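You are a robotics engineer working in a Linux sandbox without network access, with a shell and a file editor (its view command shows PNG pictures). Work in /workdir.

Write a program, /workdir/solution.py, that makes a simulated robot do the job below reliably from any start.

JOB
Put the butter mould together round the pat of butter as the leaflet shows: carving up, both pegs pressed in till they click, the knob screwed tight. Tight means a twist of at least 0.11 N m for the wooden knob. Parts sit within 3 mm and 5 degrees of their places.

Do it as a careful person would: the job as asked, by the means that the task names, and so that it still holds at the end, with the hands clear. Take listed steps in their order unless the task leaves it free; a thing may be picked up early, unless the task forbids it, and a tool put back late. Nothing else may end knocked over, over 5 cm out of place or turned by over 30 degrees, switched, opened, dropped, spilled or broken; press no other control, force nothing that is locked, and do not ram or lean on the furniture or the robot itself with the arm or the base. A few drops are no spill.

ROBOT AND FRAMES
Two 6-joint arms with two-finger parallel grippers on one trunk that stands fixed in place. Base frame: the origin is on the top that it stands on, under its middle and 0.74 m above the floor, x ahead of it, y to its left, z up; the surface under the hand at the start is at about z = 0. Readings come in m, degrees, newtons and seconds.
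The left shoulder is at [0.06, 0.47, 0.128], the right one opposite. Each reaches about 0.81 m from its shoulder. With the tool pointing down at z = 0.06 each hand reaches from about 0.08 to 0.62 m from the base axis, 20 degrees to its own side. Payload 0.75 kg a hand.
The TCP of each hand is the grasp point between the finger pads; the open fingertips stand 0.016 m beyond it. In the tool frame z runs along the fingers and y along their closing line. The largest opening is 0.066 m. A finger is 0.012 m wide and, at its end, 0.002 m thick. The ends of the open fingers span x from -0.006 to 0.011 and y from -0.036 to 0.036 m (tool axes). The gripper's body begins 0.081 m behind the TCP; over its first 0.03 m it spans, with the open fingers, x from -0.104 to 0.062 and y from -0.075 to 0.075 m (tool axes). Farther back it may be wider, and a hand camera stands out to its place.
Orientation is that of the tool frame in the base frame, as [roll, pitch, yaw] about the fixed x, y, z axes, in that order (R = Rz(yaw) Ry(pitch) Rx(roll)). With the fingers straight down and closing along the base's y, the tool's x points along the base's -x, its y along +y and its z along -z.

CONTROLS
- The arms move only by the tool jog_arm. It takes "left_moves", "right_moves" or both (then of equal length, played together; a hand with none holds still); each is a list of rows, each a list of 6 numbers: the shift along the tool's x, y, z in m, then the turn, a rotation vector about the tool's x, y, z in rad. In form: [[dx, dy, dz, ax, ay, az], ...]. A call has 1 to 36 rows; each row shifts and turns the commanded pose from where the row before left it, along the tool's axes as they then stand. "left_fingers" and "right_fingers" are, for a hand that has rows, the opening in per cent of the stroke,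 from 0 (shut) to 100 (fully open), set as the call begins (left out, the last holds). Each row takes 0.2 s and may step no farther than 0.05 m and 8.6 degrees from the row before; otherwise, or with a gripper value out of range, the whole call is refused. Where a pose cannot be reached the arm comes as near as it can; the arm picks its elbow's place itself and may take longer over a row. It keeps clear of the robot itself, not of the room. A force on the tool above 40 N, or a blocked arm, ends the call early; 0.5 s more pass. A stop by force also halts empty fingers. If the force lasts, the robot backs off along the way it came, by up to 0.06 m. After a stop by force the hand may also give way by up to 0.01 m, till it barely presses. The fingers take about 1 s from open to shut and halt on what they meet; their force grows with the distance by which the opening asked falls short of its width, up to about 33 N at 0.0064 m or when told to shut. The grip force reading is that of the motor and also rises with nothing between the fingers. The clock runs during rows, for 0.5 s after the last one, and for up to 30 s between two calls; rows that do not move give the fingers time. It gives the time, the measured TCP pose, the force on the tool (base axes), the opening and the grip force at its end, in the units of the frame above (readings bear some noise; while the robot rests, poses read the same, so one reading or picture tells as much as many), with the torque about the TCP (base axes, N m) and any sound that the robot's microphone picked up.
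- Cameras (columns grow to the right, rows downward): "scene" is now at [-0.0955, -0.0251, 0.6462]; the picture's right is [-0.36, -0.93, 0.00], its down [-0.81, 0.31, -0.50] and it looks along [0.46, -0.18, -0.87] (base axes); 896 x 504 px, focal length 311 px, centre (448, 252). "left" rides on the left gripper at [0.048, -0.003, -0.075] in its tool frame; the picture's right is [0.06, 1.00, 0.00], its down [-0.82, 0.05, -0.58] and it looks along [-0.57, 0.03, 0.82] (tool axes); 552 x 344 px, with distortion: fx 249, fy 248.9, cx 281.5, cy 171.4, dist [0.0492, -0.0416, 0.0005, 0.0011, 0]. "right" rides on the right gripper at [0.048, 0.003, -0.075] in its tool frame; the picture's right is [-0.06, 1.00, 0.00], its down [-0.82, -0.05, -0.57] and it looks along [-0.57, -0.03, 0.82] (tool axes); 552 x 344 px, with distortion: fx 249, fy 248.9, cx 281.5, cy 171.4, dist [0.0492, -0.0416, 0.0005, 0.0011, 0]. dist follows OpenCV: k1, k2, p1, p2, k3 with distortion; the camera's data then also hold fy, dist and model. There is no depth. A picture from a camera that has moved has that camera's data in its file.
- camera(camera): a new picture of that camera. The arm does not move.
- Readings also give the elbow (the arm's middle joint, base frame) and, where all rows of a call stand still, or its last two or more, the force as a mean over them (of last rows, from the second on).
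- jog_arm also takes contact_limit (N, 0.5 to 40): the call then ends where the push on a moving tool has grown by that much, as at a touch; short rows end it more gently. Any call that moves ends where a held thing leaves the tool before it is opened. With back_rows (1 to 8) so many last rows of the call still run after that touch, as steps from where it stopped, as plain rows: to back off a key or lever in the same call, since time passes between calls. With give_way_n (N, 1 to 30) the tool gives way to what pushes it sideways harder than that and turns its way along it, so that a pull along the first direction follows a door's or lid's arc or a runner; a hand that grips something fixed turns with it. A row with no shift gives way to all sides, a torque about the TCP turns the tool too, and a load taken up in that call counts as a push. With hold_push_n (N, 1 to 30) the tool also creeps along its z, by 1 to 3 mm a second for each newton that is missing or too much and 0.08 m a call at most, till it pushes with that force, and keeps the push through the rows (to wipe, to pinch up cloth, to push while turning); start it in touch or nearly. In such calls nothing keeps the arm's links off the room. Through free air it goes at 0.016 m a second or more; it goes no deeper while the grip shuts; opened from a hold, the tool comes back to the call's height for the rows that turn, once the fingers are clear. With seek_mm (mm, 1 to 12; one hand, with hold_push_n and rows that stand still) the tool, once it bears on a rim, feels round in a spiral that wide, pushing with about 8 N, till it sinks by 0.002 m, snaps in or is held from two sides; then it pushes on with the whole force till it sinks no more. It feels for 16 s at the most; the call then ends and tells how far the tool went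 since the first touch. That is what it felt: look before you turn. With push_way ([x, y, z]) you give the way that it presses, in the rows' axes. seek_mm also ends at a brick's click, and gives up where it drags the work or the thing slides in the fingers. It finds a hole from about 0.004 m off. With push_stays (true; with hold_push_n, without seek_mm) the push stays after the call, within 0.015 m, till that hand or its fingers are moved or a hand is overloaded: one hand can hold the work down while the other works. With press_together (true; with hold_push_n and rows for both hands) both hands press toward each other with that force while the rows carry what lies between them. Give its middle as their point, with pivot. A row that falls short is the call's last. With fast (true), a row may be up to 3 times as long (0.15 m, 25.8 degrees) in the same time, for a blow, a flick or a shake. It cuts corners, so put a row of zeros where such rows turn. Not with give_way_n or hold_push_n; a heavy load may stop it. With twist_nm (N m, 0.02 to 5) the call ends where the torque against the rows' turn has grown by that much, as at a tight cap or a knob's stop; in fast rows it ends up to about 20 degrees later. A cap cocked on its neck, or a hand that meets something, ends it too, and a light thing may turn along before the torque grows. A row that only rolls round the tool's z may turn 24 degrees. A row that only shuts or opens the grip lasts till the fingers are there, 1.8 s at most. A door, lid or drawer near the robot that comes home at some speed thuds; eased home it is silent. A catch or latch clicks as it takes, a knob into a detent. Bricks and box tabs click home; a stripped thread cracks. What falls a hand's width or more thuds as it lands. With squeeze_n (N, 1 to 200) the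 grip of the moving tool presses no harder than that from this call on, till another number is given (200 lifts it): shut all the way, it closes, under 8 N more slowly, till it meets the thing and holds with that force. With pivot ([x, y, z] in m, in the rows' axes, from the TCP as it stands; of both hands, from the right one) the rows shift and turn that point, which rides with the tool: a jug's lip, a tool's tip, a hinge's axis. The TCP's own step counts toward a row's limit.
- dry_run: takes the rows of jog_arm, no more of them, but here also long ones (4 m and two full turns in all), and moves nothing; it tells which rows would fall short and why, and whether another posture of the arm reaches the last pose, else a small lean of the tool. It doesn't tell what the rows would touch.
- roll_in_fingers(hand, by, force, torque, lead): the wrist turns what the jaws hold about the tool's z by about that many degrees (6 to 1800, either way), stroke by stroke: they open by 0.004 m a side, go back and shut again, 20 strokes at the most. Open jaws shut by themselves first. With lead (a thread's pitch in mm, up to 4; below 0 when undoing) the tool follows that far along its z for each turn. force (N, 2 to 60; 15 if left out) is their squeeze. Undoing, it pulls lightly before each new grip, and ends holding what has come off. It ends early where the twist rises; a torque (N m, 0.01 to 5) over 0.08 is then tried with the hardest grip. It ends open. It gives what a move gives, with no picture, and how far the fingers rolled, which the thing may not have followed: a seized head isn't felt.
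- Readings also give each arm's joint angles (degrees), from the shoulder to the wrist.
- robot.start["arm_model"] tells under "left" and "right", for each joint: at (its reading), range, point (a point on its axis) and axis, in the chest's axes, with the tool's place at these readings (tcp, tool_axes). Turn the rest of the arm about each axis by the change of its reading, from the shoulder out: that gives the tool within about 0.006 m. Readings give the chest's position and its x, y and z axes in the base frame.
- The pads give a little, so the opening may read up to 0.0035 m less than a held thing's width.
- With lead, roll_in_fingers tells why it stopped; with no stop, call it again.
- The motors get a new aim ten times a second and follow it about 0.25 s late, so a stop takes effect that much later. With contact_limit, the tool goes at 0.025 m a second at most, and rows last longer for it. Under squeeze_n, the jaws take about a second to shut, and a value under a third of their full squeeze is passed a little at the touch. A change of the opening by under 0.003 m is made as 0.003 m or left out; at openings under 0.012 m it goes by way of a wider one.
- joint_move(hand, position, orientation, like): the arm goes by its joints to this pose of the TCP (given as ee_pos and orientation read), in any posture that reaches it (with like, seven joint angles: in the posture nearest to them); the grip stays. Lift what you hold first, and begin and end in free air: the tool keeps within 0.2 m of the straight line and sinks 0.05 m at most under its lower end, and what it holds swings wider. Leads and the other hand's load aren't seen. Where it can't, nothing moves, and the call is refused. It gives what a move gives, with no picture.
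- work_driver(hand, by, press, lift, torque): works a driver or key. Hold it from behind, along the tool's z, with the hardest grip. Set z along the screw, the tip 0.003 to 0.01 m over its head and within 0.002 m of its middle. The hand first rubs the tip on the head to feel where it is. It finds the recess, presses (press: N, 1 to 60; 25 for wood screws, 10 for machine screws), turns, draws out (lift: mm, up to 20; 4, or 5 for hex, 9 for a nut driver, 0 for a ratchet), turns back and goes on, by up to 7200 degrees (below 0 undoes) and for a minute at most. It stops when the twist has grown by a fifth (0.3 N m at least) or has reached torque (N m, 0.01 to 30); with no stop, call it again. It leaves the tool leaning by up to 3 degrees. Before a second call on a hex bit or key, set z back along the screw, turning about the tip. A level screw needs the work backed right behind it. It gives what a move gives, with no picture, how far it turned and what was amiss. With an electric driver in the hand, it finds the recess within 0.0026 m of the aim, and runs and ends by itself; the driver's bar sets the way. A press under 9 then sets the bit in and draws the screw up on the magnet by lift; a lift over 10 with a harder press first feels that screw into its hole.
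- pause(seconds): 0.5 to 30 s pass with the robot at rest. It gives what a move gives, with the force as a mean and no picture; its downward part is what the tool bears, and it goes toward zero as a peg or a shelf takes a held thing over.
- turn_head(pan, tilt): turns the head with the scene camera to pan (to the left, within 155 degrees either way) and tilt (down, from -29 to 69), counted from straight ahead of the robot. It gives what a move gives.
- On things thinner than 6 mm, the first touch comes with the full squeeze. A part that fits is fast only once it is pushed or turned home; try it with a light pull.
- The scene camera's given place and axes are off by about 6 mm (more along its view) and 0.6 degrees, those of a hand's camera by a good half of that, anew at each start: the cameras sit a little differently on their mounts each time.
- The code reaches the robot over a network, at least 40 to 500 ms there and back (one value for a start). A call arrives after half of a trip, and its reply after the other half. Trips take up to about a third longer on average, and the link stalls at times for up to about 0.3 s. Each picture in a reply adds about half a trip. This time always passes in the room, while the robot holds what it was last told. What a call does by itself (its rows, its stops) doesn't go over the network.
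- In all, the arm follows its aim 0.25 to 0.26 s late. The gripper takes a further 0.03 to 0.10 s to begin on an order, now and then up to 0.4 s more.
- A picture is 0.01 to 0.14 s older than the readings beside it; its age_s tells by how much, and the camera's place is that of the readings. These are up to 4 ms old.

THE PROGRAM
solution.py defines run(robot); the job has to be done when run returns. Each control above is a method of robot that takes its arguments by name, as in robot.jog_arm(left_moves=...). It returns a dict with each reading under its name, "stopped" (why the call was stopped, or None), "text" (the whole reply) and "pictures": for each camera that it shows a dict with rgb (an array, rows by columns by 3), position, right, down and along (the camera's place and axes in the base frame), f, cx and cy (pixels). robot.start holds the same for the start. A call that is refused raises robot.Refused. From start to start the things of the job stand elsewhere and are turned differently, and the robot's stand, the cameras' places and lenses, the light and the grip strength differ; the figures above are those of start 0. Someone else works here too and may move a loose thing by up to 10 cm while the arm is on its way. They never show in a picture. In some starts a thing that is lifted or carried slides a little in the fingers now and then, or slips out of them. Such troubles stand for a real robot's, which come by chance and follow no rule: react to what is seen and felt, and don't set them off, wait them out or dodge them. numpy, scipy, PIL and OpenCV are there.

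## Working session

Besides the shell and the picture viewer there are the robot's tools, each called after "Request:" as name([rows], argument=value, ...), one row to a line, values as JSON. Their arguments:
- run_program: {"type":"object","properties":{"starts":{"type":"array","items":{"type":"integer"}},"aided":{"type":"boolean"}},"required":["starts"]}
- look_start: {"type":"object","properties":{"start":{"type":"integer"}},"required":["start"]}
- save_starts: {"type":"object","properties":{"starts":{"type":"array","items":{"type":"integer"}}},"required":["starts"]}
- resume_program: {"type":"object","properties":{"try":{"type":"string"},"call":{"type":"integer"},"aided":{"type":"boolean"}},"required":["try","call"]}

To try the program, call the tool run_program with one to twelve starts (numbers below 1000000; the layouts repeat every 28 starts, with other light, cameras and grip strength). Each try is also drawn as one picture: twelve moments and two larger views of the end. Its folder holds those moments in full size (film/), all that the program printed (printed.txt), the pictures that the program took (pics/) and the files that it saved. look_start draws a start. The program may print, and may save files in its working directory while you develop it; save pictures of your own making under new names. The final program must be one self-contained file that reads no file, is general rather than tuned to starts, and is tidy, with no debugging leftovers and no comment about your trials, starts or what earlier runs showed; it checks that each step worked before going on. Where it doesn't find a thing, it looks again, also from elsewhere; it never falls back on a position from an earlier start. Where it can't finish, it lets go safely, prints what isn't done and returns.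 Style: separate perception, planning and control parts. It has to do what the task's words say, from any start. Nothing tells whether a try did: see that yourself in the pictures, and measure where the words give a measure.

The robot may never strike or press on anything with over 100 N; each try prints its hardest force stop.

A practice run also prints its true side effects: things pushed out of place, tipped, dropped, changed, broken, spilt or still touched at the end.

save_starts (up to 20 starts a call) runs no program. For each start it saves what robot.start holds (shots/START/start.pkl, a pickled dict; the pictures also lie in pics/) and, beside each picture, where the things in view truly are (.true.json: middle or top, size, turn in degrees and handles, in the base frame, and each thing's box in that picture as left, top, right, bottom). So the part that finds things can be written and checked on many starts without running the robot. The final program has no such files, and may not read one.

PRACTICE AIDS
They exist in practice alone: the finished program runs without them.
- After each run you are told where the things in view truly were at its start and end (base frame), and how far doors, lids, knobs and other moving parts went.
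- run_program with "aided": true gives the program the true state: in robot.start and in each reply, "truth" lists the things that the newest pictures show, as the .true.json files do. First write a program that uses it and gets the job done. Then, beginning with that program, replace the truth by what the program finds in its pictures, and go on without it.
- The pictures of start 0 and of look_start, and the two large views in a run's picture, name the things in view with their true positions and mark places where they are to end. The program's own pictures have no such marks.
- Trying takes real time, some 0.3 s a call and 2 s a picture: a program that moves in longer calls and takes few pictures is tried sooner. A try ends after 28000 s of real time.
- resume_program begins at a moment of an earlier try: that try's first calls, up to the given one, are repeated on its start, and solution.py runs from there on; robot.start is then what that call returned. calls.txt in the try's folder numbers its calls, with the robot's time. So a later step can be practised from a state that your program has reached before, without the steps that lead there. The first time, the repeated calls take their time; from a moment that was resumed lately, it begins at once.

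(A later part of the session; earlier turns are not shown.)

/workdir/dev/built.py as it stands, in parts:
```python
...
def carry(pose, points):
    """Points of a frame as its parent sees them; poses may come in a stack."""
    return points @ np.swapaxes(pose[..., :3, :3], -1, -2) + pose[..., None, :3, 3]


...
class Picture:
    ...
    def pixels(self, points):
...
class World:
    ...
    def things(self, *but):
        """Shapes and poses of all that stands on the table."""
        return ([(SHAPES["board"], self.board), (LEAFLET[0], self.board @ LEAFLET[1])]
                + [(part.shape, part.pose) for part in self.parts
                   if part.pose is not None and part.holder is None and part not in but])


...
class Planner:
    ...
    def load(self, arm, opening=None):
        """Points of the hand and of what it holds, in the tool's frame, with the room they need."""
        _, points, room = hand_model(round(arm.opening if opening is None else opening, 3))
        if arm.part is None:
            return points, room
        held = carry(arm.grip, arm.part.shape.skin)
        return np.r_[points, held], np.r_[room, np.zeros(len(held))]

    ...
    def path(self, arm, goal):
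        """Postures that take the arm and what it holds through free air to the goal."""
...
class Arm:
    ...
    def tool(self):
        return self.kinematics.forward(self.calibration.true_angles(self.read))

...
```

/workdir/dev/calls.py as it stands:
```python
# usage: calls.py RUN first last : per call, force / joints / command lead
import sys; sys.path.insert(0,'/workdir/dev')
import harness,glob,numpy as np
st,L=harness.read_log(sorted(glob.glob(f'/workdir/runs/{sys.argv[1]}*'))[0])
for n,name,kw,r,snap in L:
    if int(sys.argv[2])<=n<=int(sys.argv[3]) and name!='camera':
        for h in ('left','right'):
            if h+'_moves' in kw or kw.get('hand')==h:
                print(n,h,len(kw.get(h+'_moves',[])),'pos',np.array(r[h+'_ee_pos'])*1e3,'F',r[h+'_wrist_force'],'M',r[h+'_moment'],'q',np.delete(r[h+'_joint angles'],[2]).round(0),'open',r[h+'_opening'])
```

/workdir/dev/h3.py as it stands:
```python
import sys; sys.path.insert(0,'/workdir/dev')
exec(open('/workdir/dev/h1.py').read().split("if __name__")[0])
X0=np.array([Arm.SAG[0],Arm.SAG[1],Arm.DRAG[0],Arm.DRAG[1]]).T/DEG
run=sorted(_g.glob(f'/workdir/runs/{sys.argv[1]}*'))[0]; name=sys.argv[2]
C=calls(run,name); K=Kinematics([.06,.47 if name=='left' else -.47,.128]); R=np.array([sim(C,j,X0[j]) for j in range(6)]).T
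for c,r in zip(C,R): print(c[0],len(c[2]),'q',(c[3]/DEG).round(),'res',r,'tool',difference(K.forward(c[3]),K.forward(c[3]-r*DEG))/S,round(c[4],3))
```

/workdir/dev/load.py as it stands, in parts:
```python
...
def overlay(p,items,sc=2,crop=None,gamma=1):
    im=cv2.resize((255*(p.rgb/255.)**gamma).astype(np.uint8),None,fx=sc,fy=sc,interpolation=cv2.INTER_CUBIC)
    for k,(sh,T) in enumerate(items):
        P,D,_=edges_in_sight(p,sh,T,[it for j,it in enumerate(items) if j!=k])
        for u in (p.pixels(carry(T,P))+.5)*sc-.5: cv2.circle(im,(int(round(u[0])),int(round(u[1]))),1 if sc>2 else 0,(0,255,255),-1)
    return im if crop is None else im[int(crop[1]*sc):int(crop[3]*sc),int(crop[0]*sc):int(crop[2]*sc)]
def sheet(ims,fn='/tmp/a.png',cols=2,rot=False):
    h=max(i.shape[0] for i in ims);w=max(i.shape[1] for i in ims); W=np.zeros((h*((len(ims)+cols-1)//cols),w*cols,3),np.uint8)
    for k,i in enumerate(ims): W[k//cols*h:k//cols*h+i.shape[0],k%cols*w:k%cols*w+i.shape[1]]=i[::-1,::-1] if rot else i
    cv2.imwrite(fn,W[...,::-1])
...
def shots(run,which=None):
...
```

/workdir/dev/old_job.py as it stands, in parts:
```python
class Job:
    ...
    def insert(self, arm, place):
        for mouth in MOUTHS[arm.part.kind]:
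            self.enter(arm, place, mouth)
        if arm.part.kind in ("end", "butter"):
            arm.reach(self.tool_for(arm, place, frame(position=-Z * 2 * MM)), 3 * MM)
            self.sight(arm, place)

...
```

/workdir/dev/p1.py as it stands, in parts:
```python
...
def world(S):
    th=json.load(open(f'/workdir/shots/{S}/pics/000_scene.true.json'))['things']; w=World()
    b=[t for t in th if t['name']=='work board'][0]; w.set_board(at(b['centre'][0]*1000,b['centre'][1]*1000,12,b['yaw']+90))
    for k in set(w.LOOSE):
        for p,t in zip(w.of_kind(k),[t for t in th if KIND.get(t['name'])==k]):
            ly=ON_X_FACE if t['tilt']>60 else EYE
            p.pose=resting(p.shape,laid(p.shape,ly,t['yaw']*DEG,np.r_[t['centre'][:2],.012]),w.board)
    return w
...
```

```bash
cd /workdir && cat dev/h1.py | head -40; python dev/h3.py 048_start32 right | awk 'NR%2==0' | cut -c1-150 | tail -75
```

```text
# fit a play-operator model of each joint to a run's calls
import sys; sys.path.insert(0,'/workdir/dev')
exec(open('/workdir/dev/load.py').read())
def calls(run,name):
    import harness; st,L=harness.read_log(run); K=Kinematics([.06,.47 if name=='left' else -.47,.128])
    rd=lambda r: frame(Rotation.from_euler('xyz',r[name+'_orientation'],degrees=True).as_matrix(),r[name+'_ee_pos'])
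    cmd=rd(st); out=[]; prev=cmd
    for n,nm,kw,r,_ in L:
        if nm=='joint_move' and kw['hand']==name: cmd=frame(Rotation.from_euler('xyz',kw['orientation'],degrees=True).as_matrix(),kw['position'])
        if nm=='jog_arm' and name+'_moves' in kw:
            qs=[]
            for row in kw[name+'_moves']: cmd=cmd@frame(turn(row[3:]),row[:3]); qs.append(K.solve(cmd))
            out.append((n,K.solve(prev),np.array(qs),K.solve(rd(r)),r[name+'_opening'],np.array([K.levers(q) for q in qs]),r['clock']))
        if name+'_ee_pos' in r: prev=rd(r)
    return out
def sim(C,j,x):
    res=[]
    for n,q0,qs,q1,op,lv,t in C:
        q=q0[j]/DEG
        for c,l in zip(qs[:,j]/DEG,lv[:,j]):
            mid=c+x[0]+x[1]*l; d=x[2]+x[3]*abs(l); q=min(max(q,mid-d),mid+d)
        res.append(q1[j]/DEG-q)
    return np.array(res)
if __name__=='__main__':
  for run in sys.argv[1:]:
    run=sorted(_g.glob(f'/workdir/runs/{run}*'))[0]
    for name in ('left','right'):
        C=[c for c in calls(run,name) if c[4]>0.064 or True]; print(run[-12:],name,len(C))
        for j in range(6):
            x0=np.array([Arm.SAG[0,j],Arm.SAG[1,j],Arm.DRAG[0,j],Arm.DRAG[1,j]])/DEG
            f=least_squares(lambda x:np.r_[sim(C,j,x)/.05,(x-x0)/[.5,1,.3,.5]],x0,loss='soft_l1')
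            print('  j',j,x0,'->',f.x,'rms %.3f -> %.3f'%(sim(C,j,x0).std(),sim(C,j,f.x).std()),'mad %.3f'%np.median(abs(sim(C,j,f.x))))
18 17 q [ 57.   0. 100.   0.  65.  -0.] res [-0.1   0.16 -0.2   0.18  0.17 -0.26] tool [ 0.35  0.28 -0.08 -0.05  0.16  0.12] 0.066
22 18 q [48. 22. 67. 22. 87. 98.] res [-0.05  0.38 -0.57  0.05  0.27 -0.04] tool [ 1.14  0.88 -0.02 -0.    0.06  0.09] 0.066
26 18 q [ 71.  17.  77. -22.  81. -93.] res [-0.04  0.14 -0.26  0.02  0.41 -0.21] tool [ 0.23 -0.47  0.15 -0.32  0.09  0.  ] 0.066
30 17 q [  0. -22. 104.   2.  95.  -0.] res [ 0.13  0.46 -0.26 -0.18  0.08  0.24] tool [ 1.56 -0.02 -0.62 -0.16  0.29 -0.12] 0.066
67 18 q [  0. -22. 104.   2.  95.  -0.] res [ 0.21  0.21 -0.1  -0.01  0.06  0.18] tool [ 0.57  0.88 -0.4  -0.    0.18  0.03] 0.066
99 26 q [  1. -22. 105.   2.  95.  -0.] res [ 0.26  0.1   0.08 -0.14 -0.23  0.23] tool [ 0.8   0.66 -0.87 -0.12 -0.04  0.01] 0.066
104 8 q [ 26.  10.  97.   2.  71. -63.] res [ 0.01  0.22 -0.45 -0.18  0.34 -0.21] tool [ 1.16 -0.03  0.69 -0.21  0.02  0.28] 0.026
108 5 q [ 26.  12. 101.   2.  64. -63.] res [-0.05  0.3  -0.42 -0.12  0.27 -0.28] tool [ 1.4  -0.09 -0.07 -0.17  0.07  0.28] 0.026
110 3 q [ 26.  11. 102.   2.  63. -63.] res [-0.01  0.22 -0.04 -0.14 -0.05 -0.11] tool [ 0.47 -0.36 -1.32 -0.18  0.05  0.15] 0.026
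112 9 q [ 26.  10.  98.   2.  69. -63.] res [-0.08  0.52 -0.23  0.03  0.07  0.05] tool [ 1.01 -0.02 -2.49 -0.13  0.34 -0.14] 0.011
118 5 q [ 72.  16.  94. -16.  61. -10.] res [-0.1  -0.    0.17  0.27 -0.19 -0.51] tool [-0.23 -0.33 -1.06 -0.05  0.21  0.35] 0.011
122 16 q [ 70.  16.  94. -13.  61. -13.] res [-0.06 -0.18 -0.1  -0.49 -0.13 -0.17] tool [ 2.18  0.4   2.38  0.2  -0.57  0.29] 0.011
128 3 q [ 63.  25.  81.   2.  73. -27.] res [ 0.02  0.05 -0.12 -0.05  0.16  0.04] tool [ 0.   0.   0.2 -0.1  0.   0. ] 0.011
130 10 q [ 63.  23.  76.   2.  80. -27.] res [ 0.03  0.32 -0.16  0.01  0.15  0.1 ] tool [-0.16  0.28 -1.82 -0.28  0.15 -0.06] 0.018
137 20 q [ 24.  20.  70.   2.  88. 114.] res [-0.    0.26 -0.23  0.02  0.19 -0.52] tool [ 0.36  0.22 -0.87 -0.08  0.18  0.52] 0.026
141 7 q [ 21.  21.  85.   2.  72. 112.] res [ 0.03  0.34 -0.48  0.16  0.11 -0.21] tool [ 1.45  1.38 -0.24  0.15  0.02  0.19] 0.026
144 5 q [ 21.  22.  86.   2.  69. 112.] res [-0.01  0.54 -0.67  0.01  0.18 -0.16] tool [ 2.33  0.88 -0.87 -0.01  0.03  0.15] 0.026
146 3 q [ 21.  22.  87.   2.  69. 112.] res [ 0.1   0.58 -0.02  0.08  0.13 -0.34] tool [-1.03  0.72 -4.5  -0.19  0.65  0.42] 0.026
148 9 q [ 21.  20.  84.   2.  75. 112.] res [-0.1   0.46 -0.13 -0.03  0.15 -0.03] tool [ 0.35 -0.79 -3.04 -0.2   0.44 -0.05] 0.011
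154 6 q [ 47.  40.  53.  17.  93. -43.] res [-0.22  0.09 -0.39  0.13  0.26 -0.25] tool [ 1.68 -0.54  1.31  0.2   0.04  0.08] 0.011
158 3 q [ 48.  40.  54.  17.  92. -43.] res [-0.17  0.59 -0.27 -0.11  0.14 -0.04] tool [ 1.77 -0.95 -4.1  -0.4   0.22 -0.09] 0.011
160 16 q [ 49.  37.  59.  14.  87. -43.] res [ 0.36  0.14 -0.08 -0.01 -0.24 -0.22] tool [-1.83  2.69 -0.89  0.17 -0.15  0.51] 0.011
166 3 q [ 55.  30.  72.   2.  74. -34.] res [-0.02 -0.07 -0.04  0.05 -0.11 -0.13] tool [ 0.33  0.52  0.88  0.21 -0.1   0.1 ] 0.011
168 10 q [ 55.  28.  68.   2.  80. -35.] res [ 0.03  0.21 -0.07  0.01 -0.03 -0.16] tool [-0.04  0.49 -1.47 -0.09  0.06  0.19] 0.018
175 12 q [ 43. -14. 113.   2.  77.  44.] res [-0.16  0.11 -0.18 -0.12  0.07 -0.38] tool [ 1.35 -0.44  0.4  -0.09 -0.11  0.24] 0.022
179 8 q [ 40.  -4. 122.   2.  59.  41.] res [-0.3   0.34 -0.37  0.18  0.05 -0.8 ] tool [ 2.13  0.37 -0.05  0.09  0.07  0.41] 0.022
182 1 q [ 40.  -3. 124.   1.  56.  41.] res [ 0.03  0.03 -0.09 -0.26  0.09 -0.24] tool [ 0.51 -0.32  0.2  -0.2  -0.13  0.41] 0.007
185 13 q [ 51.  -1. 102.   7.  57.  49.] res [-0.19  0.21 -0.29  0.35 -0.03 -0.37] tool [1.3  1.05 0.54 0.25 0.06 0.08] 0.007
192 3 q [ 50.   1. 103.  10.  56.  46.] res [-0.    0.05 -0.27 -0.09 -0.05 -0.26] tool [ 1.12  0.86  1.31  0.11 -0.34  0.25] 0.007
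194 15 q [ 51.   3. 101.   8.  59.  48.] res [ 0.04  0.2  -0.33  0.26 -0.07 -0.11] tool [0.35 2.15 0.71 0.3  0.04 0.08] 0.007
200 20 q [55. 17. 92. -0. 67. 56.] res [-0.09  0.36 -0.62  0.06  0.26 -0.4 ] tool [1.61 1.43 0.38 0.01 0.03 0.29] 0.007
202 1 q [55. 17. 92. -0. 67. 56.] res [ 0.03 -0.05 -0.03 -0.06 -0.22  0.04] tool [ 0.53  0.78  0.59  0.22 -0.22  0.01] 0.014
207 17 q [  1. -22. 104.   2.  95.  -0.] res [ 0.35  0.77 -0.76  0.16  0.17  0.08] tool [3.36 2.09 0.75 0.16 0.17 0.3 ] 0.014
212 8 q [ 47.   0. 112.   2.  65.  47.] res [-0.1   0.49 -0.71  0.21  0.24 -0.53] tool [1.98 2.21 0.57 0.11 0.13 0.36] 0.022
216 5 q [ 47.   3. 116.   1.  57.  48.] res [-0.23  0.69 -0.88  0.04  0.41 -0.66] tool [ 3.18  1.59 -0.05 -0.15  0.14  0.42] 0.022
218 3 q [ 47.   3. 117.   1.  57.  49.] res [-0.01  0.42 -0.54 -0.17  0.19 -0.27] tool [ 1.93  1.26  0.01 -0.16 -0.08  0.35] 0.022
220 11 q [ 47.  -1. 113.   1.  64.  49.] res [ 0.09  0.35 -0.22  0.04 -0.05 -0.28] tool [ 0.38  1.37 -1.   -0.05  0.07  0.35] 0.007
226 6 q [59. 17. 81.  7. 61. 57.] res [-0.06  0.28 -0.44  0.19  0.08 -0.48] tool [ 0.82  1.51  0.29  0.11 -0.06  0.37] 0.007
230 3 q [59. 17. 81.  7. 61. 57.] res [ 0.06  0.04 -0.11 -0.18  0.02 -0.08] tool [ 0.17  0.35  0.23 -0.06 -0.21  0.17] 0.007
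232 15 q [60. 19. 78.  5. 65. 58.] res [ 0.06 -0.01 -0.47  0.11  0.06 -0.1 ] tool [ 0.07  1.86  2.98  0.41 -0.14  0.14] 0.007
236 5 q [59. 17. 81.  7. 61. 56.] res [ 0.    0.51 -0.44  0.08  0.04 -0.43] tool [ 0.78  1.86 -1.71 -0.09 -0.03  0.39] 0.007
240 15 q [60. 20. 77.  5. 65. 58.] res [ 0.25  0.37 -0.71 -0.    0.24  0.18] tool [-0.84  3.    0.87  0.1   0.01  0.09] 0.007
246 19 q [62. 36. 60.  1. 81. 62.] res [ 0.04  0.58 -1.37 -0.16  0.98 -0.11] tool [ 1.03  1.64  1.79 -0.24 -0.06  0.18] 0.007
248 1 q [62. 36. 60.  0. 81. 62.] res [ 0.    0.02 -0.1   0.01  0.05 -0.2 ] tool [ 0.07  0.22  0.38  0.03 -0.02  0.2 ] 0.014
253 21 q [  1. -21. 104.   2.  95.   0.] res [ 0.55  0.95 -0.92  0.15 -0.06  0.3 ] tool [ 4.99  2.96  0.81  0.16 -0.02  0.26] 0.014
258 8 q [ 63.  -7. 130.   2.  56. -14.] res [-0.3   0.43 -0.59 -0.12  0.29 -0.65] tool [ 2.67  1.22  0.55 -0.15 -0.06  0.42] 0.03
261 3 q [ 63.  -5. 132.   2.  50. -14.] res [-0.27  0.52 -0.73 -0.06  0.14 -0.52] tool [ 2.96  2.61  0.55  0.04 -0.09  0.29] 0.03
264 5 q [ 63.  -3. 133.   2.  47. -13.] res [-0.26  0.44 -0.74 -0.22  0.24 -0.38] tool [ 3.24  2.35  0.89 -0.02 -0.19  0.26] 0.03
266 1 q [ 63.  -3. 133.   1.  47. -13.] res [-0.03  0.02 -0.32 -0.24 -0.03 -0.04] tool [ 1.71  1.67  1.21  0.21 -0.32  0.16] 0.015
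269 21 q [52. 14. 87.  3. 78. 52.] res [ 0.11  0.67 -1.06 -0.16  0.49 -0.42] tool [ 1.76  2.74  0.44 -0.15 -0.08  0.59] 0.015
276 3 q [52. 15. 88.  4. 76. 51.] res [ 0.    0.05 -0.86  0.06  0.41 -0.35] tool [ 1.41  2.18  4.08  0.37 -0.22  0.37] 0.015
278 3 q [51. 15. 88.  4. 76. 51.] res [ 0.07  0.04 -0.77 -0.09  0.29 -0.26] tool [ 1.41  2.18  3.64  0.31 -0.36  0.38] 0.015
282 8 q [53. 14. 92.  2. 71. 54.] res [-0.01  0.63 -1.28 -0.03  0.65 -0.41] tool [ 2.5   3.16  1.87 -0.01 -0.04  0.43] 0.015
288 3 q [ 50.   9. 100.   9.  59.  48.] res [ 0.09  0.63 -0.89 -0.22  0.13 -0.14] tool [ 2.51  3.06  0.11 -0.03 -0.27  0.32] 0.015
290 13 q [ 51.  10. 101.   7.  60.  49.] res [ 0.34  0.37 -0.83 -0.15  0.16  0.11] tool [ 0.67  4.07  1.68  0.15 -0.28  0.3 ] 0.015
296 3 q [53. 14. 95.  1. 67. 54.] res [ 0.08  0.02 -0.56 -0.22  0.22  0.  ] tool [ 1.37  1.64  2.63  0.13 -0.35  0.15] 0.015
298 9 q [53. 13. 91.  1. 73. 54.] res [ 0.07  0.6  -0.57 -0.12  0.11 -0.08] tool [ 1.32  2.   -1.47 -0.18 -0.01  0.18] 0.022
305 20 q [  -5.  -33.  136.   12.   76. -102.] res [ 0.76  0.81 -0.79  0.02 -0.27  0.41] tool [ 4.57  1.99  1.56  0.   -0.16  0.3 ] 0.03
309 7 q [  7. -25. 148.  13.  54. -94.] res [ 0.77  0.91 -1.   -0.16 -0.14  0.52] tool [ 4.94  2.57  1.56 -0.11 -0.14  0.32] 0.03
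311 3 q [  6. -25. 149.  13.  54. -95.] res [ 0.85  1.07 -0.93  0.01 -0.39  0.64] tool [ 5.16  3.16  0.88  0.01 -0.13  0.15] 0.03
314 3 q [  6. -24. 150.  14.  51. -96.] res [ 0.57  1.23 -1.26 -0.01 -0.11  0.4 ] tool [ 6.37  2.4   1.62  0.01 -0.06  0.16] 0.03
316 1 q [  6. -24. 150.  14.  51. -96.] res [ 0.62  0.82 -0.82 -0.13 -0.15  0.37] tool [ 4.14  2.02  0.93 -0.1  -0.08  0.3 ] 0.015
319 22 q [ 67.  35.  53. -10.  84.  67.] res [-0.08  1.15 -1.75 -0.06  0.64 -0.6 ] tool [ 2.5   3.3  -1.24 -0.17 -0.07  0.4 ] 0.015
326 4 q [ 66.  34.  57. -10.  81.  67.] res [-0.03  0.   -1.14 -0.14  0.43 -0.6 ] tool [ 1.76  2.    6.34  0.47 -0.44  0.49] 0.015
331 4 q [66. 35. 54. -9. 83. 67.] res [ 0.08  0.48 -1.57  0.02  0.74 -0.34] tool [ 0.46  3.03  4.    0.27 -0.14  0.29] 0.015
338 4 q [ 66.  34.  57. -10.  82.  67.] res [-0.09  0.02 -1.47  0.03  0.9  -0.5 ] tool [ 1.63  1.56  7.76  0.43 -0.23  0.25] 0.015
343 4 q [ 66.  35.  55. -10.  83.  67.] res [-0.    0.19 -1.29 -0.11  0.67 -0.5 ] tool [ 1.27  1.76  5.3   0.26 -0.3   0.38] 0.015
350 4 q [ 66.  35.  57. -10.  81.  67.] res [-0.06  0.14 -1.37 -0.23  0.53 -0.48] tool [ 2.5   2.24  6.33  0.45 -0.52  0.33] 0.015
355 5 q [ 66.  34.  55. -10.  83.  67.] res [ 0.06  0.04 -1.47 -0.05  0.87 -0.43] tool [ 0.49  1.96  7.54  0.41 -0.29  0.33] 0.015
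362 4 q [ 66.  35.  57. -10.  81.  68.] res [ 0.01  0.2  -1.27 -0.13  0.67 -0.44] tool [ 1.33  1.9   5.12  0.24 -0.31  0.33] 0.015
```

```bash
cd /workdir && awk '$1>=543 && $1<=640' runs/048_start39/dbg.txt | grep -v -E "fuse|watch|confirm" | cut -c1-150; python dev/calls.py 048_start39 600 637 | cut -c1-140
```

```text
543 ROUTE knob 0.34 right -1.00 False
545 spot knob 0.88 91 [-1.06  0.1  -1.24  0.11 -0.1  -0.01]
547 spot knob 0.81 84 [ 0.48  0.17 -1.16  0.05  0.05  0.01]
548 settle [ 1.37  1.64 -2.3  -0.02 -0.05 -0.34]
549 settle [ 0.14  0.54 -1.62 -0.29 -0.03 -0.13]
550 spot knob 0.72 77 [ 0.17  0.08  0.3   0.29 -0.19  0.02]
551 settle [-0.37  0.85 -1.56  0.19  0.06  0.03]
552 settle [-0.29  0.76 -0.67  0.05  0.08  0.04]
553 shut 30.2 miss [ 0.53 -0.61  0.68 -0.02 -0.09 -0.04]
555 held 0.72 59 [ 0.05 -0.83 -0.39  0.43  0.92  0.04]
559 fits 0.80/198 0.73/60 0.73/666 0.00/0
559 base [-0.57  0.2  -0.09 -0.46 -0.21  0.05]
559 grip [-0.14  0.02  0.12 -0.14  0.1   0.01]
559 stands [ 0.73 -0.88 21.14  0.51  0.15 -0.22]
561 settle [-0.46 -0.91 -1.69 -0.31 -0.01 -0.08]
562 settle [-0.24 -0.8  -0.84 -0.01  0.26  0.01]
563 settle [-0.46 -0.52 -0.8  -0.22 -0.18 -0.08]
568 fits 0.61/209 0.82/99 0.59/647 0.75/153
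568 base [-1.05  0.45 -0.28  0.62 -0.03 -0.23]
568 plate rose 10.04 [   1.06    1.22   11.66   -0.8    -0.37 -139.75]
574 stroke 0 False 139.78 0.1 31.0 [-0.41 -2.33  0.6 ]
579 stroke 1 False 140.0 0.04 30.8 [-0.52 -0.79  1.21]
584 stroke 2 False 139.98 0.04 30.8 [-0.51 -1.31  1.01]
589 stroke 3 False 139.89 0.04 30.8 [-1.32 -1.77 -0.28]
594 stroke 4 False 139.59 0.05 30.8 [-1.28 -2.1  -1.09]
599 stroke 5 False 139.9 0.06 31.0 [-1.16 -2.03 -2.58]
604 EVENT jog_arm stopped in row 4 (right hand): the torque grew by the amount asked; the commanded pose is now the measured one None
605 stroke 6 True -115.47 0.01 30.8 [-1.84  0.47 -2.28]
617 twists [0.14 0.11 0.04 0.17 0.13 0.11 0.13 0.09 0.13] free [0.1  0.04 0.04 0.04 0.05]
618 EVENT jog_arm stopped in row 25 (right hand): the held thing left the tool; the commanded pose is now the measured one None
619 stroke 7 True 129.15 0.05 0.0 [-8.    9.93 -0.1 ]
629 EVENT jog_arm stopped in row 1 (right hand): the held thing left the tool; the commanded pose is now the measured one None
632 twists [ 0.16  0.05  0.15  0.05  0.08  0.02 -0.02  0.1   0.1 ] free [0.1  0.04 0.04 0.04 0.05]
633 stroke 8 False 140.0 0.02 0.0 [-1.74 -3.94 -2.87]
637 MISHAP the knob is not on its stud
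600 right 1 pos [255.4 -72.4 123.4] F [-2.9, -5.1, -1.4] M [0.17, -0.16, 0.04] q [ 64.  19.  84.  -2.  77. 135.] open 0.041
601 right 36 pos [255.8 -72.2 123.8] F [2.9, 6.4, 1.3] M [-0.29, 0.0, -0.02] q [  65.   19.   84.   -2.   77. -146.] open 0.041
602 right 1 pos [255.8 -72.2 123.8] F [3.2, 6.4, 1.0] M [-0.3, 0.01, 0.0] q [  65.   19.   84.   -2.   77. -146.] open 0.041
603 right 1 pos [255.7 -72.9 123.9] F [0.7, 2.4, 0.3] M [-0.17, -0.04, 0.06] q [  64.   19.   84.   -2.   77. -146.] open 0.0308
604 right 35 pos [255.4 -72.2 123.8] F [-0.2, -1.6, -0.3] M [0.06, 0.0, 0.01] q [  65.   19.   84.   -2.   77. -121.] open 0.0308
605 right 0 pos [255.9 -71.6 123.2] F [3.5, 7.7, 3.7] M [-0.35, 0.07, 0.01] q [  65.   19.   84.   -2.   77. -121.] open 0.0308
606 right 1 pos [256.  -71.5 123.1] F [-0.9, -0.9, 0.0] M [0.08, 0.0, -0.02] q [  65.   19.   85.   -2.   77. -121.] open 0.0408
607 right 6 pos [255.8 -71.5 123.1] F [0.9, 0.3, -1.2] M [0.19, -0.05, 0.01] q [  64.   19.   85.   -2.   77. -145.] open 0.0408
608 right 1 pos [255.9 -71.6 123.2] F [-0.7, -0.8, 0.6] M [0.2, -0.07, -0.01] q [  64.   19.   84.   -2.   77. -145.] open 0.0308
609 right 1 pos [256.  -71.5 123.2] F [1.9, 1.0, 2.9] M [-0.18, 0.17, 0.18] q [  64.   19.   84.   -2.   77. -139.] open 0.0308
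610 right 1 pos [256.4 -71.2 123. ] F [3.1, 5.9, 4.8] M [-0.24, 0.13, 0.15] q [  64.   19.   85.   -2.   77. -130.] open 0.031
611 right 1 pos [256.4 -71.3 122.5] F [1.3, 4.2, 2.6] M [-0.04, 0.13, 0.08] q [  64.   19.   85.   -2.   77. -122.] open 0.0308
612 right 1 pos [256.1 -71.2 122.4] F [3.2, 6.0, 4.4] M [-0.2, 0.15, 0.21] q [  65.   19.   85.   -2.   77. -115.] open 0.0308
613 right 1 pos [255.9 -71.1 122.5] F [1.6, 4.5, 3.4] M [-0.14, 0.12, 0.17] q [  65.   19.   85.   -2.   77. -106.] open 0.031
614 right 1 pos [255.9 -71.1 122.4] F [2.9, 5.3, 4.4] M [-0.2, 0.13, 0.15] q [ 65.  19.  85.  -2.  76. -98.] open 0.0308
615 right 1 pos [255.7 -70.9 122.2] F [2.7, 6.3, 3.7] M [-0.19, 0.14, 0.17] q [ 65.  19.  85.  -2.  76. -90.] open 0.0308
616 right 1 pos [255.5 -70.9 122.2] F [0.1, 2.0, 0.8] M [0.02, 0.01, 0.13] q [ 65.  19.  85.  -2.  76. -82.] open 0.0308
617 right 1 pos [255.8 -71.1 122.2] F [2.9, 5.3, 3.1] M [-0.2, 0.15, 0.17] q [ 65.  19.  85.  -2.  76. -74.] open 0.0308
618 right 26 pos [247.5 -63.2 126.1] F [-1.0, -0.8, -1.2] M [0.01, -0.05, 0.0] q [ 66.  19.  84.  -1.  77. 124.] open 0.0
619 right 0 pos [247.4 -62.3 125.2] F [4.0, 6.6, 1.4] M [-0.23, 0.01, 0.05] q [ 66.  19.  84.  -1.  76. 125.] open 0.0
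620 right 1 pos [247.  -62.1 125.2] F [-0.5, -0.8, -0.6] M [0.14, 0.01, 0.0] q [ 66.  19.  84.  -1.  76. 125.] open 0.041
621 right 36 pos [256.  -73.2 121.4] F [-1.4, -3.3, -2.6] M [0.22, -0.09, -0.01] q [  64.   19.   85.   -2.   77. -145.] open 0.041
622 right 1 pos [259.2 -75.1 121.5] F [-0.3, -1.0, -0.7] M [0.13, -0.09, -0.03] q [  64.   19.   85.   -2.   77. -146.] open 0.0304
623 right 1 pos [259.4 -75.1 121.6] F [2.4, 1.0, 2.6] M [-0.25, 0.18, 0.2] q [  64.   19.   85.   -2.   77. -139.] open 0.0308
624 right 1 pos [261.4 -75.1 121.6] F [4.7, 5.7, 3.5] M [-0.2, 0.18, 0.09] q [  64.   19.   85.   -2.   77. -130.] open 0.0308
625 right 1 pos [263.3 -75.1 121.3] F [3.7, 2.7, 2.3] M [-0.01, 0.03, 0.19] q [  64.   19.   85.   -2.   77. -123.] open 0.0304
626 right 1 pos [264.3 -76.  121.3] F [1.8, -2.4, 0.8] M [0.22, -0.07, 0.09] q [  64.   19.   85.   -2.   77. -114.] open 0.0286
627 right 1 pos [265.9 -76.9 121.5] F [1.4, -4.3, 1.2] M [0.2, -0.09, 0.12] q [  63.   19.   85.   -2.   77. -106.] open 0.0272
628 right 1 pos [267.7 -78.5 121.1] F [5.9, 3.9, 5.2] M [-0.28, 0.12, 0.06] q [ 63.  19.  85.  -2.  77. -98.] open 0.0252
629 right 1 pos [273.  -81.9 121.6] F [1.5, 1.5, -0.2] M [-0.05, 0.08, 0.0] q [ 62.  19.  85.  -3.  77. -89.] open 0.0
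630 right 0 pos [273.9 -81.6 120.7] F [4.4, 8.2, 3.4] M [-0.27, 0.04, 0.02] q [ 62.  19.  85.  -3.  76. -89.] open 0.0
631 right 1 pos [273.1 -82.1 120.7] F [1.4, -8.5, -0.7] M [0.18, -0.22, 0.14] q [ 62.  19.  85.  -3.  77. -82.] open 0.0
632 right 1 pos [273.  -83.3 120.8] F [0.7, -10.3, -0.6] M [0.23, -0.05, 0.14] q [ 62.  19.  85.  -3.  77. -74.] open 0.0
633 right 26 pos [256.3 -74.8 122.6] F [-3.8, -8.8, 3.6] M [-0.12, 0.03, 0.02] q [ 64.  19.  85.  -2.  78. 134.] open 0.0
634 right 1 pos [252.6 -75.9 122.6] F [-2.6, -3.2, 4.0] M [0.12, 0.05, -0.07] q [ 64.  19.  85.  -1.  78. 134.] open 0.0402
635 right 36 pos [259.8 -69.6 130.6] F [0.9, 1.7, 3.2] M [0.27, 0.02, -0.03] q [  64.   19.   84.   -2.   77. -145.] open 0.041
636 right 1 pos [259.9 -69.7 130.5] F [1.5, 2.2, 5.5] M [0.18, 0.16, -0.07] q [  64.   19.   84.   -2.   77. -145.] open 0.0412
637 right 1 pos [258.7 -70.8 128.4] F [0.0, -0.8, 1.7] M [0.12, -0.16, 0.03] q [  64.   19.   84.   -2.   77. -145.] open 0.0
```

```bash
cd /workdir && awk '$1>=215 && $1<=310' runs/048_start31/dbg.txt | grep -E "stands|sunk|base|settle" | cut -c1-100 | head -90
```

```text
220 settle [ 1.8  -0.28 -1.05 -0.05  0.11  0.1 ]
221 settle [ 1.59  0.21 -0.25 -0.04  0.01 -0.1 ]
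222 settle [ 1.49  0.41  0.25  0.15 -0.18 -0.17]
224 settle [ 0.14 -0.39  0.39 -0.11 -0.11 -0.01]
232 base [ 1.28  0.85 -0.79  0.08  0.17  0.37]
232 stands [-18.96  -1.51  78.13   2.35 -18.    -2.5 ]
235 base [-0.08  0.39  0.18 -0.06  0.03  0.01]
235 stands [-17.84  -2.29  65.51   4.07 -17.84  -1.06]
236 settle [-1.16  0.78  1.03  0.2   0.27  0.14]
237 settle [-0.27 -0.43  1.91 -0.11  0.09 -0.24]
238 settle [-0.26  0.76  3.11  0.18 -0.03  0.05]
239 read sunk -0.8
241 base [-0.18 -0.08 -0.32 -0.01  0.   -0.05]
241 stands [-16.91  -6.44  63.33   2.56 -14.77  -1.  ]
241 sunk -0.82 of 5.0
245 base [ 0.11  0.21  0.09  0.1  -0.04  0.04]
245 stands [-16.12  -2.01  67.06   4.36 -17.83  -1.38]
246 settle [ 0.34  0.07 -0.85 -0.16  0.16  0.1 ]
247 read sunk 0.04
249 base [-0.19 -0.41  0.35 -0.11  0.04  0.03]
249 stands [-17.78  -5.7   62.28   2.31 -15.13  -1.02]
249 sunk 0.02 of 5.6
253 base [ 0.13  0.15 -0.27  0.16 -0.01 -0.02]
253 stands [-17.06  -1.94  69.76   4.6  -17.96  -1.38]
254 settle [-0.62 -0.16 -0.15 -0.11  0.08 -0.04]
255 read sunk 0.07
257 base [-0.45  0.31  0.32 -0.2   0.02 -0.29]
257 stands [-18.64  -6.39  62.55   2.63 -14.95  -0.75]
257 sunk -0.06 of 4.5
261 base [ 0.17 -0.24  0.04  0.03  0.02 -0.02]
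261 stands [-16.61  -3.25  68.21   4.16 -18.04  -1.25]
262 settle [-0.5   1.15 -0.06 -0.17 -0.02  0.1 ]
263 read sunk 0.18
265 base [-0.16  0.05 -0.11 -0.06 -0.03  0.03]
265 stands [-17.71  -6.36  62.6    2.7  -14.92  -1.11]
265 sunk -0.03 of 5.0
269 base [-0.08  0.22 -0.03  0.15  0.1  -0.03]
269 stands [-17.53  -1.65  67.71   4.49 -17.82  -1.27]
270 settle [-0.45  1.42  0.04  0.16 -0.22  0.01]
271 settle [-0.67 -0.87 -1.74 -0.38  0.13  0.04]
272 settle [ 0.03  0.32  1.25 -0.01 -0.   -0.04]
273 read sunk 0.7
275 base [ 0.26 -0.04  0.4  -0.21  0.6   0.01]
275 stands [-17.1   -2.83  61.53   2.09 -15.1   -0.79]
275 sunk 0.64 of 6.0
279 base [-0.15 -0.15 -0.43  0.28 -0.69  0.01]
279 stands [-15.1   -3.4   69.65   4.67 -18.04  -1.47]
280 settle [-1.25 -0.05 -1.84 -0.32  0.11  0.1 ]
281 settle [-1.35  0.75 -0.24  0.07  0.18  0.12]
282 settle [ 0.44 -0.85 -0.24 -0.12  0.19 -0.23]
283 read sunk 0.9
285 base [ 0.14 -0.25 -0.19 -0.15 -0.12 -0.  ]
285 stands [-16.77  -3.5   61.91   2.94 -14.99  -1.02]
285 sunk 0.76 of 4.2
294 base [ 0.03  0.18  0.13  0.04  0.11 -0.04]
294 stands [-16.36  -1.3   76.86   4.29 -18.05  -1.33]
297 base [ 0.06  0.12 -0.08 -0.03 -0.01 -0.03]
297 stands [-17.23  -1.68  65.88   3.94 -17.86  -1.18]
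298 settle [ 0.67  0.06 -0.93 -0.22  0.01 -0.16]
299 read sunk 4.77
301 base [ 0.02 -0.37 -0.09 -0.02 -0.02  0.1 ]
301 stands [-15.45  -3.09  58.     3.09 -14.65  -0.56]
301 sunk 4.78 of 5.0
302 read sunk 20.35
304 base [-0.25  0.08 -0.34  0.31 -0.9   0.1 ]
304 stands [-1.    3.   41.72  1.25  0.18  0.33]
304 sunk 21.0 of 14.0
310 base [ 0.02  0.27  0.68  0.02  1.03 -0.11]
```

```bash
cd /workdir && python dev/h3.py 048_start31 right | awk '$1>=230 && $1<=306' | cut -c1-150; SC=2.2 python - <<'E'
import sys; sys.path.insert(0,'/workdir/dev')
exec(open('/workdir/dev/load.py').read()); import harness,built
ims=[]
for n,(p,a,job) in shots('048_start31',[235,241,249,257,297,301]).items():
    b=job.arms[1]; T=b.tool@b.grip
    u=p.pixels(carry(T,np.array([[0,-.02,-.062]])))[0]
    c=np.clip([u[0]-60,u[1]-60],0,[552-120,344-120]); crop=(*c,*(c+120))
    im=overlay(p,[(SHAPES['end'],T)]+[(s,t) for s,t in job.world.things() if hasattr(s,'outline')],4,crop,gamma=1)[::-1,::-1].copy(); cv2.putText(im,str(n),(5,20),0,.7,(255,0,0),2); ims.append(im)
sheet(ims,cols=3)
E
```

```text
233 6 q [  69.   31.   60.  -12.   66. -107.] res [ 0.26 -0.16  0.88 -0.17 -0.57  0.05] tool [-2.5  -0.11 -3.33 -0.2  -0.08  0.34] 0.007
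236 3 q [  69.   32.   60.  -12.   66. -107.] res [ 0.03  0.11  0.26 -0.47 -0.18  0.31] tool [ 0.94 -0.55 -2.26 -0.25 -0.28 -0.2 ] 0.007
237 3 q [  69.   32.   60.  -12.   66. -107.] res [ 0.01 -0.03  0.56 -0.22 -0.79  0.03] tool [ 0.63  0.49 -2.24  0.16 -0.28  0.14] 0.007
238 3 q [  69.   32.   60.  -12.   66. -107.] res [-0.01  0.01  0.85 -0.13 -0.82  0.22] tool [ 0.19 -0.29 -4.6  -0.04 -0.03 -0.05] 0.007
239 15 q [  69.   34.   56.  -14.   70. -107.] res [ 0.18 -0.23  0.22 -0.52 -0.46  0.12] tool [ 0.01  0.9   1.9   0.29 -0.63  0.18] 0.007
242 4 q [  69.   34.   55.  -13.   71. -108.] res [ 0.03 -0.05  0.9   0.11 -0.74  0.11] tool [-0.89 -0.07 -4.49 -0.04  0.17  0.1 ] 0.007
243 5 q [  69.   32.   59.  -11.   67. -107.] res [ 0.25  0.12  0.52 -0.27 -0.54  0.29] tool [-1.6   0.95 -3.78 -0.11 -0.13  0.1 ] 0.007
246 3 q [  69.   31.   61.  -12.   66. -106.] res [ 0.15 -0.1   0.77 -0.45 -0.81  0.42] tool [-0.28  0.22 -2.76  0.08 -0.33 -0.06] 0.007
247 15 q [  69.   33.   57.  -14.   69. -107.] res [ 0.18 -0.57  0.9  -0.59 -0.97  0.27] tool [-0.2   0.17  1.56  0.45 -0.7   0.16] 0.007
250 4 q [  69.   33.   57.  -14.   70. -107.] res [-0.01 -0.03  1.47  0.01 -1.18  0.17] tool [-0.56 -0.7  -7.82 -0.22  0.15  0.12] 0.007
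251 5 q [  69.   31.   60.  -11.   67. -107.] res [ 0.13 -0.19  0.68  0.08 -0.56  0.26] tool [-1.76  0.21 -1.84  0.17  0.13 -0.  ] 0.007
254 3 q [  69.   31.   61.  -12.   66. -107.] res [ 0.13 -0.03  0.57 -0.27 -0.77  0.1 ] tool [-0.47  0.88 -2.32  0.13 -0.29  0.2 ] 0.007
255 14 q [  69.   34.   57.  -14.   70. -107.] res [-0.02 -0.16  0.21 -0.17 -0.32 -0.17] tool [ 0.75  0.01  0.77  0.13 -0.29  0.21] 0.007
258 4 q [  69.   34.   57.  -13.   70. -108.] res [ 0.02 -0.11  1.28  0.11 -1.05  0.09] tool [-0.97 -0.34 -5.94 -0.07  0.17  0.17] 0.007
259 5 q [  69.   32.   59.  -11.   67. -107.] res [ 0.07  0.02  0.59 -0.26 -0.79  0.08] tool [ 0.15  0.68 -2.97  0.07 -0.27  0.15] 0.007
262 3 q [  69.   31.   60.  -12.   66. -106.] res [ 0.06 -0.27  1.11 -0.2  -0.86  0.23] tool [-0.61 -0.84 -3.28  0.   -0.12  0.03] 0.007
263 15 q [  69.   34.   56.  -14.   71. -107.] res [ 0.04 -0.16  0.2  -0.3  -0.44  0.04] tool [ 0.66  0.55  1.06  0.26 -0.41  0.11] 0.007
266 4 q [  69.   34.   56.  -13.   71. -108.] res [-0.03 -0.12  1.28  0.11 -1.07  0.05] tool [-0.49 -0.44 -5.77 -0.05  0.15  0.16] 0.007
267 5 q [  69.   32.   59.  -11.   67. -107.] res [ 0.13 -0.03  0.75 -0.22 -0.87  0.32] tool [-0.63  0.74 -3.31  0.14 -0.17  0.02] 0.007
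270 3 q [  69.   32.   60.  -12.   67. -106.] res [ 0.01 -0.1   0.63 -0.03 -0.35 -0.03] tool [-0.41 -0.9  -2.61 -0.19  0.03  0.11] 0.007
271 3 q [  69.   32.   60.  -12.   66. -106.] res [ 0.09  0.01  0.43 -0.17 -0.54  0.13] tool [-0.36  0.55 -2.13  0.06 -0.15  0.08] 0.007
272 3 q [  69.   32.   60.  -12.   66. -106.] res [ 0.02 -0.03  0.55  0.   -0.89  0.07] tool [-0.02  1.16 -2.16  0.36 -0.1   0.14] 0.007
273 15 q [  69.   34.   57.  -14.   70. -107.] res [ 0.16 -0.5   0.71 -0.22 -0.81  0.02] tool [-1.02  0.63  1.65  0.47 -0.4   0.33] 0.007
276 4 q [  70.   34.   56.  -13.   71. -107.] res [ 0.01 -0.08  1.28  0.11 -1.09  0.05] tool [-0.84 -0.16 -6.18 -0.07  0.16  0.22] 0.007
277 5 q [  69.   32.   58.  -11.   68. -107.] res [ 0.16 -0.11  0.6  -0.15 -0.74  0.28] tool [-1.04  0.96 -1.76  0.25 -0.14  0.04] 0.007
280 3 q [  69.   32.   60.  -12.   66. -106.] res [-0.02 -0.13  0.63 -0.16 -0.89  0.12] tool [ 0.65  0.51 -1.59  0.32 -0.24  0.05] 0.007
281 3 q [  69.   32.   60.  -12.   66. -106.] res [-0.03 -0.08  0.34 -0.21 -0.77  0.06] tool [ 1.17  0.94 -0.28  0.4  -0.35  0.08] 0.007
282 3 q [  69.   32.   60.  -12.   66. -106.] res [ 0.12  0.01  0.62 -0.34 -0.84 -0.01] tool [-0.09  0.86 -2.84  0.06 -0.39  0.3 ] 0.007
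283 14 q [  70.   34.   57.  -14.   70. -107.] res [ 0.2  -0.47  0.88 -0.31 -0.97  0.36] tool [-1.1   0.71  0.56  0.52 -0.4   0.09] 0.007
286 4 q [  70.   34.   56.  -13.   71. -107.] res [-0.   -0.03  0.88 -0.17 -0.62  0.08] tool [ 0.14 -0.84 -4.48 -0.27 -0.06  0.06] 0.007
290 8 q [  70.   34.   53.  -13.   74. -108.] res [ 0.01 -0.11  1.16  0.08 -0.89  0.16] tool [-0.63 -0.27 -5.35 -0.1   0.16  0.07] 0.007
291 5 q [  69.   32.   58.  -11.   68. -107.] res [ 0.13 -0.17  0.83 -0.29 -0.88  0.39] tool [-0.48  0.43 -2.45  0.2  -0.23 -0.06] 0.007
295 6 q [  69.   32.   60.  -12.   66. -106.] res [-0.01 -0.01  1.06 -0.19 -0.89 -0.06] tool [ 0.21 -0.75 -5.65 -0.26 -0.12  0.23] 0.007
298 3 q [  69.   32.   60.  -12.   66. -106.] res [-0.01 -0.34  1.   -0.13 -0.89  0.02] tool [ 0.04 -0.67 -1.87  0.16 -0.19  0.16] 0.007
299 15 q [  70.   34.   57.  -13.   70. -107.] res [ 0.22 -0.19  0.93 -0.22 -1.25 -0.13] tool [-1.32  1.72 -2.48  0.32 -0.4   0.63] 0.007
302 18 q [  73.   54.   22.  -21.   96. -113.] res [ 0.32 -2.35  5.74  0.21 -3.9   1.44] tool [-2.42  3.37 -5.31  0.73 -0.23  0.36] 0.007
305 17 q [  73.   50.   39.  -22.   84. -108.] res [ 0.14 -1.25  2.18 -0.38 -1.76  0.42] tool [-0.36  0.38  1.82  0.73 -0.58  0.39] 0.007
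306 3 q [  73.   49.   40.  -22.   83. -108.] res [-0.01 -0.56  1.39 -0.09 -1.44  0.09] tool [ 0.48  0.82 -1.38  0.49 -0.24  0.44] 0.007
```

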